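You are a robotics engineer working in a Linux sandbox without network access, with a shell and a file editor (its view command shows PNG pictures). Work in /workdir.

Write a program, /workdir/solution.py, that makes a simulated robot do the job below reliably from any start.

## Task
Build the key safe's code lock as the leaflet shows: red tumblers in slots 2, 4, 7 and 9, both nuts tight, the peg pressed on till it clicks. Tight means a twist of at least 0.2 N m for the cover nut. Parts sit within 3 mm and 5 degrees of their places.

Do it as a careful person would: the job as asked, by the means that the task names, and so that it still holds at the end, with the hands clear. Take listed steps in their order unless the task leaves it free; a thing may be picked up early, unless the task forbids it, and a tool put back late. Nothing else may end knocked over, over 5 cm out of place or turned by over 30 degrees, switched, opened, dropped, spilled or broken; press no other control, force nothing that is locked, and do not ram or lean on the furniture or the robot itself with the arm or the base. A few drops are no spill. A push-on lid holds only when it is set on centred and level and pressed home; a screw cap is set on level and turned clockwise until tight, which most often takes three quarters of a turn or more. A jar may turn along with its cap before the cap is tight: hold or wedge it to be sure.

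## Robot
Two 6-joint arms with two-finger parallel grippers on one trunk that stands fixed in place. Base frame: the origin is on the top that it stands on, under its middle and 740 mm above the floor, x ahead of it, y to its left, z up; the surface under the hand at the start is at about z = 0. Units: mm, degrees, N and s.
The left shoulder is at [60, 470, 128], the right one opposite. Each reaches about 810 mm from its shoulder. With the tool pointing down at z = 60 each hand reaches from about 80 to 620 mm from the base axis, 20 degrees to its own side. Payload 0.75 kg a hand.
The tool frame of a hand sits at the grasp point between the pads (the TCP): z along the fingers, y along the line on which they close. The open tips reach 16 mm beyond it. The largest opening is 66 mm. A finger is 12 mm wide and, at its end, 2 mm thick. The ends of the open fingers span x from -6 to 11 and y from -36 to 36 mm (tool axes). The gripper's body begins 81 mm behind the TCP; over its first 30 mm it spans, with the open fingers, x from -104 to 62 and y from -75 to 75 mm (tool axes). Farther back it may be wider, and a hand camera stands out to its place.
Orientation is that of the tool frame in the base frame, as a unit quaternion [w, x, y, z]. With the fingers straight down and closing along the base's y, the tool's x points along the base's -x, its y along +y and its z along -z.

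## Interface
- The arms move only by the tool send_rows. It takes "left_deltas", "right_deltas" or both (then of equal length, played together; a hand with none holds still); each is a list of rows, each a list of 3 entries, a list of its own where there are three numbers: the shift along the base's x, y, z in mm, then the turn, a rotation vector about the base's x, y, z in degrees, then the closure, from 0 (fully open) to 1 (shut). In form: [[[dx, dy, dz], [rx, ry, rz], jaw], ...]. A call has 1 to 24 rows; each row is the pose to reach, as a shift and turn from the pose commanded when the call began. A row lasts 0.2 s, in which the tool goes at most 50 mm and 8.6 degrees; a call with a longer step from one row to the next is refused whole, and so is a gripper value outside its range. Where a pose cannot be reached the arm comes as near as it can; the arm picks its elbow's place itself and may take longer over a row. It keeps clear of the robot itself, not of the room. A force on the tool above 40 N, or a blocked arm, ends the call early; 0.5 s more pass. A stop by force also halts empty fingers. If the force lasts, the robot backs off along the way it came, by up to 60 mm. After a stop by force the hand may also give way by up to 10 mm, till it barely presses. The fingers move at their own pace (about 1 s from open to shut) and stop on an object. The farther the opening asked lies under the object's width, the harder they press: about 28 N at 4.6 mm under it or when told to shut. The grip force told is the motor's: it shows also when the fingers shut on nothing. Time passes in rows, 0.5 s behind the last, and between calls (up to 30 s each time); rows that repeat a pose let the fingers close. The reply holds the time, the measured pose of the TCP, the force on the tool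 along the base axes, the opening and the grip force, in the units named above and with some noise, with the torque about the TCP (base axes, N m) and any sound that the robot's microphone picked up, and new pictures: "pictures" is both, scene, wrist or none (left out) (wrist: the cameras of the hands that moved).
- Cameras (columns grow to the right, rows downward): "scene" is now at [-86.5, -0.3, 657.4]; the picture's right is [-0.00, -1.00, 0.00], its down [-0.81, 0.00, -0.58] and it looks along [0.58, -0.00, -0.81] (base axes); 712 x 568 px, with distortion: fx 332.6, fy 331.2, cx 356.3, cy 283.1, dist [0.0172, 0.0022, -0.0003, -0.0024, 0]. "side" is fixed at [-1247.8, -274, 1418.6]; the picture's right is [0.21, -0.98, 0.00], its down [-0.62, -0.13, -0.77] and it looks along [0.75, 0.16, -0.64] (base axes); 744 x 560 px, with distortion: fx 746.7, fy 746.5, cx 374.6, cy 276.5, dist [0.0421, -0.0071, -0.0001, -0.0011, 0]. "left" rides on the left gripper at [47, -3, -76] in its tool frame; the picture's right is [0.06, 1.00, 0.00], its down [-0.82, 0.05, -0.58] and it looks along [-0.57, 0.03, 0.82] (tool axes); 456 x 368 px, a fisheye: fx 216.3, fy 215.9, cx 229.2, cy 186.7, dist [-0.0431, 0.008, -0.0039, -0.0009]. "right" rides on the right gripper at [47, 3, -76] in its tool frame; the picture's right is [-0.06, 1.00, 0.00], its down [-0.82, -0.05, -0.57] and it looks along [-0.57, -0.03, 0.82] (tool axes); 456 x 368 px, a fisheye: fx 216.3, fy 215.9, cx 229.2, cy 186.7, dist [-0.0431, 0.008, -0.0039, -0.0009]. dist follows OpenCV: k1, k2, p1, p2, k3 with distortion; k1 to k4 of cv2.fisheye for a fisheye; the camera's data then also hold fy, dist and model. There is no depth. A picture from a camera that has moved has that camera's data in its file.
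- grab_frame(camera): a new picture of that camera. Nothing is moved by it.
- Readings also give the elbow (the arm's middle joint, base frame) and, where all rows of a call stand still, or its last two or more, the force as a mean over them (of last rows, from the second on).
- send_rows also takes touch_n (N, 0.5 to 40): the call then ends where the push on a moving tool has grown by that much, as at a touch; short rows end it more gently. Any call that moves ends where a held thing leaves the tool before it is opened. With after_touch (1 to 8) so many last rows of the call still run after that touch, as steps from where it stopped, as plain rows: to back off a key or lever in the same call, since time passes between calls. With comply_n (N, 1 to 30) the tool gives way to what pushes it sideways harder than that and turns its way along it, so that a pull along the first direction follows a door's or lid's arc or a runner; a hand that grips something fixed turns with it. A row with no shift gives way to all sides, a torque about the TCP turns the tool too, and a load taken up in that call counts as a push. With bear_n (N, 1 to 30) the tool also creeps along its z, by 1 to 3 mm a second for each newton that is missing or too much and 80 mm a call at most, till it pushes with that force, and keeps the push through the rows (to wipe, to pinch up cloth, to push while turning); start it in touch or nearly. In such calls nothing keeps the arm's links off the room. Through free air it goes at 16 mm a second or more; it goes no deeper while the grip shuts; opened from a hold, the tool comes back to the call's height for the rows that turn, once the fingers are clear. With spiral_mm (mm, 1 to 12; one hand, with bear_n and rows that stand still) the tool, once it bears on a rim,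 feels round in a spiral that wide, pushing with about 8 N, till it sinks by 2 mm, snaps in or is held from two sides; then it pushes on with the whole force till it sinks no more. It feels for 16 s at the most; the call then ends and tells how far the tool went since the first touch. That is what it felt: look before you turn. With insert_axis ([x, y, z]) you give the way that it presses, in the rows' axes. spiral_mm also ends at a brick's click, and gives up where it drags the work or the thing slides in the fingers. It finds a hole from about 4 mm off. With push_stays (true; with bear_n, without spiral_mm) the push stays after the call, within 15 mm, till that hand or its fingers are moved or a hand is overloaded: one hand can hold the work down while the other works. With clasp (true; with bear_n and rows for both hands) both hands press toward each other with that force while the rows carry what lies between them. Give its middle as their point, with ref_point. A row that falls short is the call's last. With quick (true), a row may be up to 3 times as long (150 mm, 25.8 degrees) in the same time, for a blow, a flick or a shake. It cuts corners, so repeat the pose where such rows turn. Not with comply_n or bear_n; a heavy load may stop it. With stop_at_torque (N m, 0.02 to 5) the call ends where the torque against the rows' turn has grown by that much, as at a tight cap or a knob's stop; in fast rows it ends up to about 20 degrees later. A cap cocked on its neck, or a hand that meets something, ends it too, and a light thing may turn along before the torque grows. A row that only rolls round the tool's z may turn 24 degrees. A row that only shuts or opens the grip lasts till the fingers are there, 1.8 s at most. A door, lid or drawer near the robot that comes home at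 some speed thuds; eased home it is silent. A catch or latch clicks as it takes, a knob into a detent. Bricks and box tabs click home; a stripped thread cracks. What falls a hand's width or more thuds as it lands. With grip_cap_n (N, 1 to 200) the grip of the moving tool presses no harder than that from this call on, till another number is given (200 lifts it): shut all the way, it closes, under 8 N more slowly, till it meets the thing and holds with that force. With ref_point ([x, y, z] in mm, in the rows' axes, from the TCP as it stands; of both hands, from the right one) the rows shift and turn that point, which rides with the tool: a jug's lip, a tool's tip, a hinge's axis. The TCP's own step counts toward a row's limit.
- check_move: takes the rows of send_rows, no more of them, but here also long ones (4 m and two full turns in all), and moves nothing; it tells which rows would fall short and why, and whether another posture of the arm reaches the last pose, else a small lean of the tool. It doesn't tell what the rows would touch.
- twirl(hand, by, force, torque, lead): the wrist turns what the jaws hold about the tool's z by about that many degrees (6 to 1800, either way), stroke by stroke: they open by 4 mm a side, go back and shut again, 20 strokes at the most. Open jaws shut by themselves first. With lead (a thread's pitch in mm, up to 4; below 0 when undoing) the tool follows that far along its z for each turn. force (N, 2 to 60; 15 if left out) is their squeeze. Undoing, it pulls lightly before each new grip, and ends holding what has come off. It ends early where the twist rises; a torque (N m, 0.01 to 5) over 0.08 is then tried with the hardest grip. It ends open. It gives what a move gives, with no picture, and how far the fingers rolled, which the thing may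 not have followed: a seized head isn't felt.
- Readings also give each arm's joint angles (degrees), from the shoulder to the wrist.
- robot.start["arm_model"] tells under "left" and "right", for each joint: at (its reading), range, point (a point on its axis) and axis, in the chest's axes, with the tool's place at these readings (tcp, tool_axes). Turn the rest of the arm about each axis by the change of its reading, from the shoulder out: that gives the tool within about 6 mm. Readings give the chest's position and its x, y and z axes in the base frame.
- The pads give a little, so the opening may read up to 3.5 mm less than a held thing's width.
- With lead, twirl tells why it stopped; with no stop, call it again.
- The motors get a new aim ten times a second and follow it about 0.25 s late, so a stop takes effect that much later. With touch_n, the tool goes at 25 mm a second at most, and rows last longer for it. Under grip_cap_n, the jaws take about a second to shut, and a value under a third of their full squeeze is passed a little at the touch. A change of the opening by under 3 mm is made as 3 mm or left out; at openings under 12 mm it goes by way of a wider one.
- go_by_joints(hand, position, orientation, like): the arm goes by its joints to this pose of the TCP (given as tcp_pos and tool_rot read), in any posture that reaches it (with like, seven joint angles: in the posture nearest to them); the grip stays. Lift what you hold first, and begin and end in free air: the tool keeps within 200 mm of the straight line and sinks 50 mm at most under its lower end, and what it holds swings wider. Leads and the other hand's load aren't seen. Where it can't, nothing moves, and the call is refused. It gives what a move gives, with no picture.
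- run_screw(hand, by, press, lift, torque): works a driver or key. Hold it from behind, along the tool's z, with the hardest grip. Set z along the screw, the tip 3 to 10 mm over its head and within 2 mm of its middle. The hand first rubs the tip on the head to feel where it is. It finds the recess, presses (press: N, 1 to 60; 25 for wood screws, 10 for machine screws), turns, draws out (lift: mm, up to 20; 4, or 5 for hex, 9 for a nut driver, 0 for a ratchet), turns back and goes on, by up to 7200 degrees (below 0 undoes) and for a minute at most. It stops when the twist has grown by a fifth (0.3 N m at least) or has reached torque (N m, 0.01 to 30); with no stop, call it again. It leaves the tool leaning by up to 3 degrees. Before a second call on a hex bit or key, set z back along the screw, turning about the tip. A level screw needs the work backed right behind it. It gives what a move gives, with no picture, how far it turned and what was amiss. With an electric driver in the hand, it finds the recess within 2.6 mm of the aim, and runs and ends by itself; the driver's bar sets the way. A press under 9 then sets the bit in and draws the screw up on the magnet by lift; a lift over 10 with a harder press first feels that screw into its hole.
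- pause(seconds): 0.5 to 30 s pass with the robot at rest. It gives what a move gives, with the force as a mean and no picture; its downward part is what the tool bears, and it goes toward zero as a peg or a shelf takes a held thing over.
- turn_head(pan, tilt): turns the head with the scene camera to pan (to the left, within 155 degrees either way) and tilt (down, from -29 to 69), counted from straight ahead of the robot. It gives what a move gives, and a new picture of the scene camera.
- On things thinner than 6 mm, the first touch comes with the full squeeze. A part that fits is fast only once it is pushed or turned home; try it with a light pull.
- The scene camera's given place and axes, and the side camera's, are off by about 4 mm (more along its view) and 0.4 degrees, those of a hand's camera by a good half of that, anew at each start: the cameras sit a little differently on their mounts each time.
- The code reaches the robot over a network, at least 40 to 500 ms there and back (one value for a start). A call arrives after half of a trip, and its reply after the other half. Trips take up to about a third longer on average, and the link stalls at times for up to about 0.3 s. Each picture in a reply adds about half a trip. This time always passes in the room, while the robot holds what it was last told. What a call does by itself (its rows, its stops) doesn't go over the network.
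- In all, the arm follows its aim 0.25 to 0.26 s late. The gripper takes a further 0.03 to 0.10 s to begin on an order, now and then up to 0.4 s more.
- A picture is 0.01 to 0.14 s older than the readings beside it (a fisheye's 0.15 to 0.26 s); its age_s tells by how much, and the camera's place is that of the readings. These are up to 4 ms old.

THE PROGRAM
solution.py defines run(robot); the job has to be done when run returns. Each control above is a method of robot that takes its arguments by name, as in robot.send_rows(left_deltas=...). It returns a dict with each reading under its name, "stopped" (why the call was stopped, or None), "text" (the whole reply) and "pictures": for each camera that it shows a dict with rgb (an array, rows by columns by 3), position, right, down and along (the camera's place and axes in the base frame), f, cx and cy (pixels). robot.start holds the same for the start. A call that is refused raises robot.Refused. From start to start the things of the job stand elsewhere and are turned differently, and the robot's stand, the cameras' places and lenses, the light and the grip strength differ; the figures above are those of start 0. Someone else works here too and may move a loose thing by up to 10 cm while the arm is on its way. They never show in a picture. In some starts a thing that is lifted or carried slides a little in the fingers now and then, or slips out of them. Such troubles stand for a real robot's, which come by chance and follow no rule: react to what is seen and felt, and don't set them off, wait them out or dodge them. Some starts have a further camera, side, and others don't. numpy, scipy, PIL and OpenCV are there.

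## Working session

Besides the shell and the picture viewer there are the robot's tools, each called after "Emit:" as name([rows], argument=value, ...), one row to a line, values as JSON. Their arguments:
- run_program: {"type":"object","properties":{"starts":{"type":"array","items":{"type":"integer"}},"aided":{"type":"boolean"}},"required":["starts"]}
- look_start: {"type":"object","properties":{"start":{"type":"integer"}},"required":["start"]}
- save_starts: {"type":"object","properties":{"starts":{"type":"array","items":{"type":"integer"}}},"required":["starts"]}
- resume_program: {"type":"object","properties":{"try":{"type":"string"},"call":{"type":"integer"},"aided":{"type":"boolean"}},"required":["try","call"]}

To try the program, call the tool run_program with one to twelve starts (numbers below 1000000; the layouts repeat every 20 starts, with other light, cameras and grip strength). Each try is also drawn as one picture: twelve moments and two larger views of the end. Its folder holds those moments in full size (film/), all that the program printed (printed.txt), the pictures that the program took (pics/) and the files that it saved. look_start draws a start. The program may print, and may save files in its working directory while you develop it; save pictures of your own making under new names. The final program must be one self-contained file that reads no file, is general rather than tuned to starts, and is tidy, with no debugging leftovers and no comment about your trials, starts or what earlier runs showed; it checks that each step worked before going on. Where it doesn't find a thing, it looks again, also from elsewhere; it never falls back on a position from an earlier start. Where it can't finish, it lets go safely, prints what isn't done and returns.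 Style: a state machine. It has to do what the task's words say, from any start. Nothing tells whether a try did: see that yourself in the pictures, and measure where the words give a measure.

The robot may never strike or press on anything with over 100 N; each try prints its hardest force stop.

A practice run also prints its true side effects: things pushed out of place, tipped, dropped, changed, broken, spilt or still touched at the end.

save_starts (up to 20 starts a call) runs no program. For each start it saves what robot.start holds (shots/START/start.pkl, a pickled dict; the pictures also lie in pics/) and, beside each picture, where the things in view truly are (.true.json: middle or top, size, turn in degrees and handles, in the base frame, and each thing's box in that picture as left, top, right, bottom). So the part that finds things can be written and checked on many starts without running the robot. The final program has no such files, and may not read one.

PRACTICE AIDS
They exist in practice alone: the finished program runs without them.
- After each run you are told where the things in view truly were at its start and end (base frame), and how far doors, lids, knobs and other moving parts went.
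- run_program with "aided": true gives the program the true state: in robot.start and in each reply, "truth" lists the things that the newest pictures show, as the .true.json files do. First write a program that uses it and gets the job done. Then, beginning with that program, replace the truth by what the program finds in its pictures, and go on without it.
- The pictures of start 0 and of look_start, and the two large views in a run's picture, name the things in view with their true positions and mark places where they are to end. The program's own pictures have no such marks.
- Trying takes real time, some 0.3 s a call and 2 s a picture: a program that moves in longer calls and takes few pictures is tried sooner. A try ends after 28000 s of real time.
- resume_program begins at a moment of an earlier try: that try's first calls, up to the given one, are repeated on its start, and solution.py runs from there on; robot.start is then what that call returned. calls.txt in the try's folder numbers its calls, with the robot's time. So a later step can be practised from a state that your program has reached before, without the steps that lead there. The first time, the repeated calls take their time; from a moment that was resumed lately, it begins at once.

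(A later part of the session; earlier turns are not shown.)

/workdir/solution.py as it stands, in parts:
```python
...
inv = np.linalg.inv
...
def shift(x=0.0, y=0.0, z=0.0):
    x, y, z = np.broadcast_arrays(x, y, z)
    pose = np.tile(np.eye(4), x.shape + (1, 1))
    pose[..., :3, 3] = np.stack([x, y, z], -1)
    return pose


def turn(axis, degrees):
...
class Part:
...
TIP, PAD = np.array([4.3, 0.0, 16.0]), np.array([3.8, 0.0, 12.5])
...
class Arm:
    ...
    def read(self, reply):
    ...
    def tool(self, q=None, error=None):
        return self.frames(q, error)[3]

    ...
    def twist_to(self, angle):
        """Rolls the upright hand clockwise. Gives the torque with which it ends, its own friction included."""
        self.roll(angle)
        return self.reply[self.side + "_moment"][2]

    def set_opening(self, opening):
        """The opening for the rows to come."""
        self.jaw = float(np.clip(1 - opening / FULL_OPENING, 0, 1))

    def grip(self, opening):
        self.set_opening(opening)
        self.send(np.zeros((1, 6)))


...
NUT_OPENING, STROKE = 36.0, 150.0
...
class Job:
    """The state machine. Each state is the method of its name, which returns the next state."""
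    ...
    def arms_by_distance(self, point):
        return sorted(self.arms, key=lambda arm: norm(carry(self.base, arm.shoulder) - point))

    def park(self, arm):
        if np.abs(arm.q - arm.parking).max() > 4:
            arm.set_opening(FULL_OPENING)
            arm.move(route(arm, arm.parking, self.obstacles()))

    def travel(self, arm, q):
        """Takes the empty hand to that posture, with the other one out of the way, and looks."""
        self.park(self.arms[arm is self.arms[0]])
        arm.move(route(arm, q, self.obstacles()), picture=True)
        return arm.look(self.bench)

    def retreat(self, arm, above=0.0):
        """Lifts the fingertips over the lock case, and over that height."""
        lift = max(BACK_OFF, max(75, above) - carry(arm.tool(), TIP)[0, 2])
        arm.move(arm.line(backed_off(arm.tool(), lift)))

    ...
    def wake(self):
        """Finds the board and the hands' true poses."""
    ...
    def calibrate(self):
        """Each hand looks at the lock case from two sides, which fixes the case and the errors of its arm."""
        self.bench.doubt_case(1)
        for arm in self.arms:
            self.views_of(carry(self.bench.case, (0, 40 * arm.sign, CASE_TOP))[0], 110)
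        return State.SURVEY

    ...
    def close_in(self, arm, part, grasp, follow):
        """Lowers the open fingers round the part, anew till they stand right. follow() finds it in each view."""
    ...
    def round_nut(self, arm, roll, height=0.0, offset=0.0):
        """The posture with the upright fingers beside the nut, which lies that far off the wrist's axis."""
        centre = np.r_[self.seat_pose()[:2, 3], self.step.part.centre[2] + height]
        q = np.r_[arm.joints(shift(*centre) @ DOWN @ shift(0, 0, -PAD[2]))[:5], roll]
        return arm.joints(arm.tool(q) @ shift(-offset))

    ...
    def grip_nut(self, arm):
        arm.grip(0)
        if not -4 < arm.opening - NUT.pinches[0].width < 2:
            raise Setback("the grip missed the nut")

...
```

View /workdir/runs/058_start138/film.png

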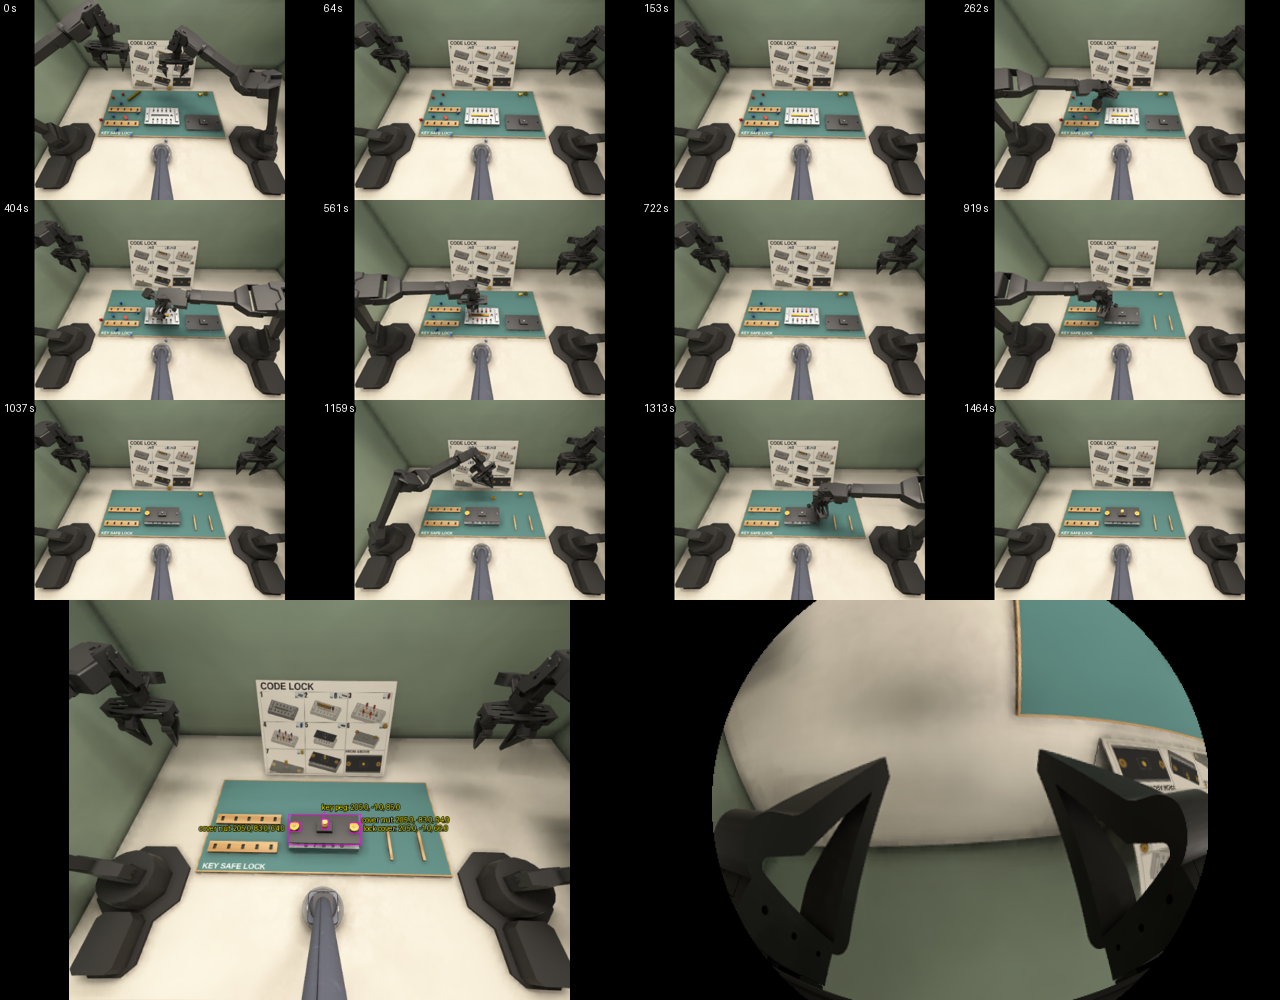

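```bash
cd /workdir && cat dev/t_nut.py; cat > tmp/measure_tail.py <<'EOF'


def run(robot):
    """Measurement only: twists each nut of the finished lock and prints net torque against its true turn."""
    class Fresh:
        def __init__(s): s.start = robot.send_rows(left_deltas=[[[0,0,0],[0,0,0],0]], right_deltas=[[[0,0,0],[0,0,0],0]], pictures="both")
        def __getattr__(s, n): return getattr(robot, n)
    job = Job(Fresh())
    for step in job.steps:
        step.part = Part(step.kind, shift(0, 0, -step.home) @ step.seat, 1, True, True)
        job.bench.parts.append(step.part)
        step.done = True
    job.wake(); job.calibrate()
    for step in job.steps[13:15]:
        step.done, nut = False, step.part
        arm = job.arms_by_distance(nut.centre)[0]
        def angle():
            t = [t for t in robot.grab_frame(camera=arm.side)["truth"] if t["name"] == "cover nut" and t["centre"][1] * arm.sign > 0][0]
            return [v for k, v in t.items() if k.startswith(("turn", "yaw"))][0]
        arm.set_opening(NUT_OPENING)
        job.travel(arm, job.round_nut(arm, -60, 25, PAD[0]))
        job.close_in(arm, nut, inv(nut.pose) @ arm.tool(job.round_nut(arm, -60, 1, PAD[0])), job.follow_nut)
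        angles = arm.q[5] + np.arange(2, 31, 2)
        friction = np.mean([arm.twist_to(a) for a in angles[:6]][2:])
        first = angle(); job.grip_nut(arm); rows = []
        for a in angles[6:]:
            rows.append((round(float(arm.twist_to(a) - friction), 2), round(float((angle() - first + 180) % 360 - 180), 1)))
            if rows[-1][0] > 0.3: break
        print(step.name, "(net N m, true turn):", rows)
        arm.grip(NUT_OPENING); job.retreat(arm); job.park(arm); step.done = True
EOF
cat old/solution_057.py tmp/measure_tail.py > solution.py; python -c "compile(open('solution.py').read(),'s','exec')"
```

```text
exec(open('dev/show.py').read())
for r in sys.argv[1:]:
    C,V,F,S=index(r)
    for i,s in enumerate(S):
        if s['state']!='TIGHTEN': continue
        y=83 if not s['snap']['steps'][13][1] else -83;out=[];last=None
        for n in range(s['n']-8,S[i+1]['n']+3):
            o=C.get(n,[0,0,{}])[2];t=[t for t in o.get('truth') or [] if t['name']=='cover nut' and abs(t['centre'][1]-y)<5 and t['centre'][2]>55]
            c=[t for t in o.get('truth') or [] if t['name']=='lock cover']
            if t and o.get('pictures'):
                k=[k for k in t[0] if 'turn' in k or 'yaw' in k][0]
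                x=f"{t[0][k]}/{c[0][k] if c else ''}"
                if x!=last: out.append(f'#{n-s["n"]}:{x}')
                last=x
        print(r,y,*out)
print(t[0] if t else '')
```

Emit:
resume_program(try="058_start138", call=663, aided=true)

```text
start 138: the program ran to its end; ended at 1532 s after 43 calls; force stops 0; side effects: none; picture: runs/059_start138/film.png
truly, at the start (base frame, mm): lock slide middle [353.0, 184.0, 24.0], turned -43.0 degrees; return spring middle [424.0, 59.0, 7.0], turned 88.0 degrees; plain tumbler middle [202.0, 287.0, 26.0], turned 156.0 degrees; code tumbler middle [361.0, 260.0, 26.0], turned 178.0 degrees; plain tumbler middle [70.0, -24.0, 14.0], turned 148.0 degrees; code tumbler middle [198.0, 215.0, 16.0], turned -5.0 degrees; plain tumbler middle [290.0, 259.0, 26.0], turned 51.0 degrees; plain tumbler middle [93.0, 164.0, 26.0], turned -75.0 degrees; code tumbler middle [335.0, 320.0, 26.0], turned 160.0 degrees; plain tumbler middle [120.0, 247.0, 26.0], turned 79.0 degrees; code tumbler middle [177.0, 349.0, 26.0], turned -157.0 degrees; plain tumbler middle [226.0, 146.0, 26.0], turned -49.0 degrees; lock cover middle [175.0, -235.0, 33.0], turned -90.0 degrees; cover nut middle [432.0, -51.0, 14.0], turned -100.0 degrees; cover nut middle [382.0, -294.0, 19.0], turned -122.0 degrees; key peg middle [374.0, -253.0, 21.0], turned -141.0 degrees
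truly, at the end (base frame, mm): lock slide middle [204.0, 11.0, 36.0], turned -90.0 degrees; plain tumbler middle [177.0, -50.0, 38.0], turned -90.0 degrees; code tumbler middle [233.0, 24.0, 38.0], turned -90.0 degrees; code tumbler middle [176.0, -25.0, 38.0], turned -90.0 degrees; plain tumbler middle [176.0, 0.0, 38.0], turned 90.0 degrees; plain tumbler middle [233.0, -50.0, 38.0], turned 90.0 degrees; code tumbler middle [233.0, -25.0, 38.0], turned -90.0 degrees; plain tumbler middle [177.0, 50.0, 38.0], turned 90.0 degrees; code tumbler middle [177.0, 24.0, 38.0], turned -90.0 degrees; plain tumbler middle [233.0, 50.0, 38.0], turned 90.0 degrees; lock cover middle [205.0, -1.0, 66.0], turned -90.0 degrees; cover nut middle [205.0, -83.0, 64.0], turned 103.0 degrees; cover nut middle [205.0, 83.0, 64.0], turned -160.0 degrees; key peg middle [205.0, -1.0, 85.0], turned 11.0 degrees; letter box door of flat 7 middle [162.0, -596.0, 267.0], turned to 0.0 degrees (shut 0.0, open 88.0); letter flap of flat 7 middle [162.0, -596.0, 300.0], turned to -0.0 degrees (shut 0.0, open 80.0)
truly, parts that move: letter box door of flat 7 turns from 0 (shut) to 88 (open) degrees: 0 at the start, 0 to 0 on the way, 0 at the end; letter flap of flat 7 turns from 0 (shut) to 80 (open) degrees: -0 at the start, -0 to -0 on the way, -0 at the end
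left nut (net N m, true turn): [(0.21, 0.0), (0.28, 0.0), (0.36, 0.0)]
right nut (net N m, true turn): [(0.31, 0.0)]
```

Emit:
resume_program(try="057_start125", call=662, aided=true)

```text
start 125: the program ran to its end; ended at 1208 s after 69 calls; force stops 0; side effects: none; picture: runs/060_start125/film.png
truly, at the start (base frame, mm): lock slide middle [382.0, -124.0, 24.0], turned -4.0 degrees; return spring middle [401.0, 156.0, 25.0], turned 91.0 degrees; plain tumbler middle [271.0, 306.0, 26.0], turned -7.0 degrees; code tumbler middle [266.0, 265.0, 26.0], turned 175.0 degrees; plain tumbler middle [179.0, -15.0, 26.0], turned 89.0 degrees; code tumbler middle [242.0, 120.0, 26.0], turned 120.0 degrees; plain tumbler middle [340.0, 341.0, 26.0], turned 51.0 degrees; plain tumbler middle [126.0, 209.0, 14.0], turned 169.0 degrees; code tumbler middle [324.0, 178.0, 26.0], turned 89.0 degrees; plain tumbler middle [112.0, 97.0, 7.0], turned -102.0 degrees; code tumbler middle [182.0, 347.0, 26.0], turned -53.0 degrees; plain tumbler middle [327.0, 133.0, 26.0], turned 118.0 degrees; lock cover middle [225.0, -235.0, 33.0], turned -90.0 degrees; cover nut middle [409.0, -204.0, 19.0], turned -154.0 degrees; cover nut middle [353.0, -337.0, 19.0], turned -121.0 degrees; key peg middle [403.0, -331.0, 21.0], turned -118.0 degrees
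truly, at the end (base frame, mm): lock cover middle [255.0, -1.0, 66.0], turned -90.0 degrees; cover nut middle [255.0, 83.0, 64.0], turned -128.0 degrees; cover nut middle [254.0, -83.0, 64.0], turned -102.0 degrees; key peg middle [255.0, -1.0, 85.0], turned 161.0 degrees; letter box door of flat 7 middle [212.0, -596.0, 267.0], turned to 0.0 degrees (shut 0.0, open 88.0)
truly, parts that move: letter box door of flat 7 turns from 0 (shut) to 88 (open) degrees: 0 at the start, 0 to 0 on the way, 0 at the end; letter flap of flat 7 turns from 0 (shut) to 80 (open) degrees: -0 at the start, -0 to -0 on the way, -0 at the end; letter box door of flat 5 turns from 0 (shut) to 88 (open) degrees: 0 at the start, 0 to 0 on the way, 0 at the end
left nut (net N m, true turn): [(0.07, 0.0), (0.13, 0.0), (0.15, 0.0), (0.27, 0.0), (0.29, 0.0), (0.34, 0.0)]
right nut (net N m, true turn): [(0.17, 0.0), (0.15, 0.0), (0.11, 0.0), (0.09, 0.0), (0.05, 0.0), (0.07, 0.0), (0.17, 0.0), (0.21, 0.0), (0.27, 0.0)]
```

```bash
cd /workdir && cp old/solution_057.py solution.py && md5sum solution.py runs/058_start139/solution.py
```

```text
8acb839d9762a1f447d2e148677d6534  solution.py
8acb839d9762a1f447d2e148677d6534  runs/058_start139/solution.py
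```

```bash
cd /workdir && md5sum solution.py runs/05[78]_start*/solution.py | awk '{print $1}' | sort | uniq -c && tail -4 solution.py && grep -nE "open\(|truth|pickle|TEST|trace\.txt" solution.py; for d in runs/05[78]_start*; do grep -v "the lock is built" $d/printed.txt | sed "s/^/${d##*start}: /"; done; grep -l "the lock is built" runs/05[78]_start*/printed.txt | wc -l
```

```text
     21 8acb839d9762a1f447d2e148677d6534


def run(robot):
    Job(robot).run()
125: tighten: the nut is not tight yet
127: pick: the spring is not where it was
131: the slide does not sit right
131: the slide does not sit right
131: seat: the slide has turned in the fingers
131: seat: the spring does not go in
133: seat: no room for the hand
136: seat: the blue tumbler has turned in the fingers
138: screw: stopped in row 10 (left hand): the held thing left the tool; the commanded pose is now the measured one
138: set_down: stopped in row 4 (left hand): the held thing left the tool; the commanded pose is now the measured one
20
```

```bash
cd /workdir && md5sum solution.py old/solution_057.py && wc -l solution.py && python3 -c "import ast;ast.parse(open('solution.py').read());print('parses')" && grep -nE "open\(|pickle|truth|imwrite|np\.load|np\.save" solution.py | head; grep -nE "0\.26|TIGHT" solution.py | head -20
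```

```text
8acb839d9762a1f447d2e148677d6534  solution.py
8acb839d9762a1f447d2e148677d6534  old/solution_057.py
1924 solution.py
parses
1347:State = Enum("State", "WAKE CALIBRATE SURVEY CHOOSE SEARCH INSPECT PLAN PICK SEAT SET_DOWN CHECK SCREW TIGHTEN "
1359:RUN_DOWN_TORQUE, LEAST_TORQUE, TIGHT_TORQUE = 0.1, 0.26, 0.32
1812:                return State.TIGHTEN
1826:            if torque > TIGHT_TORQUE:
1841:            if torque > TIGHT_TORQUE:
```

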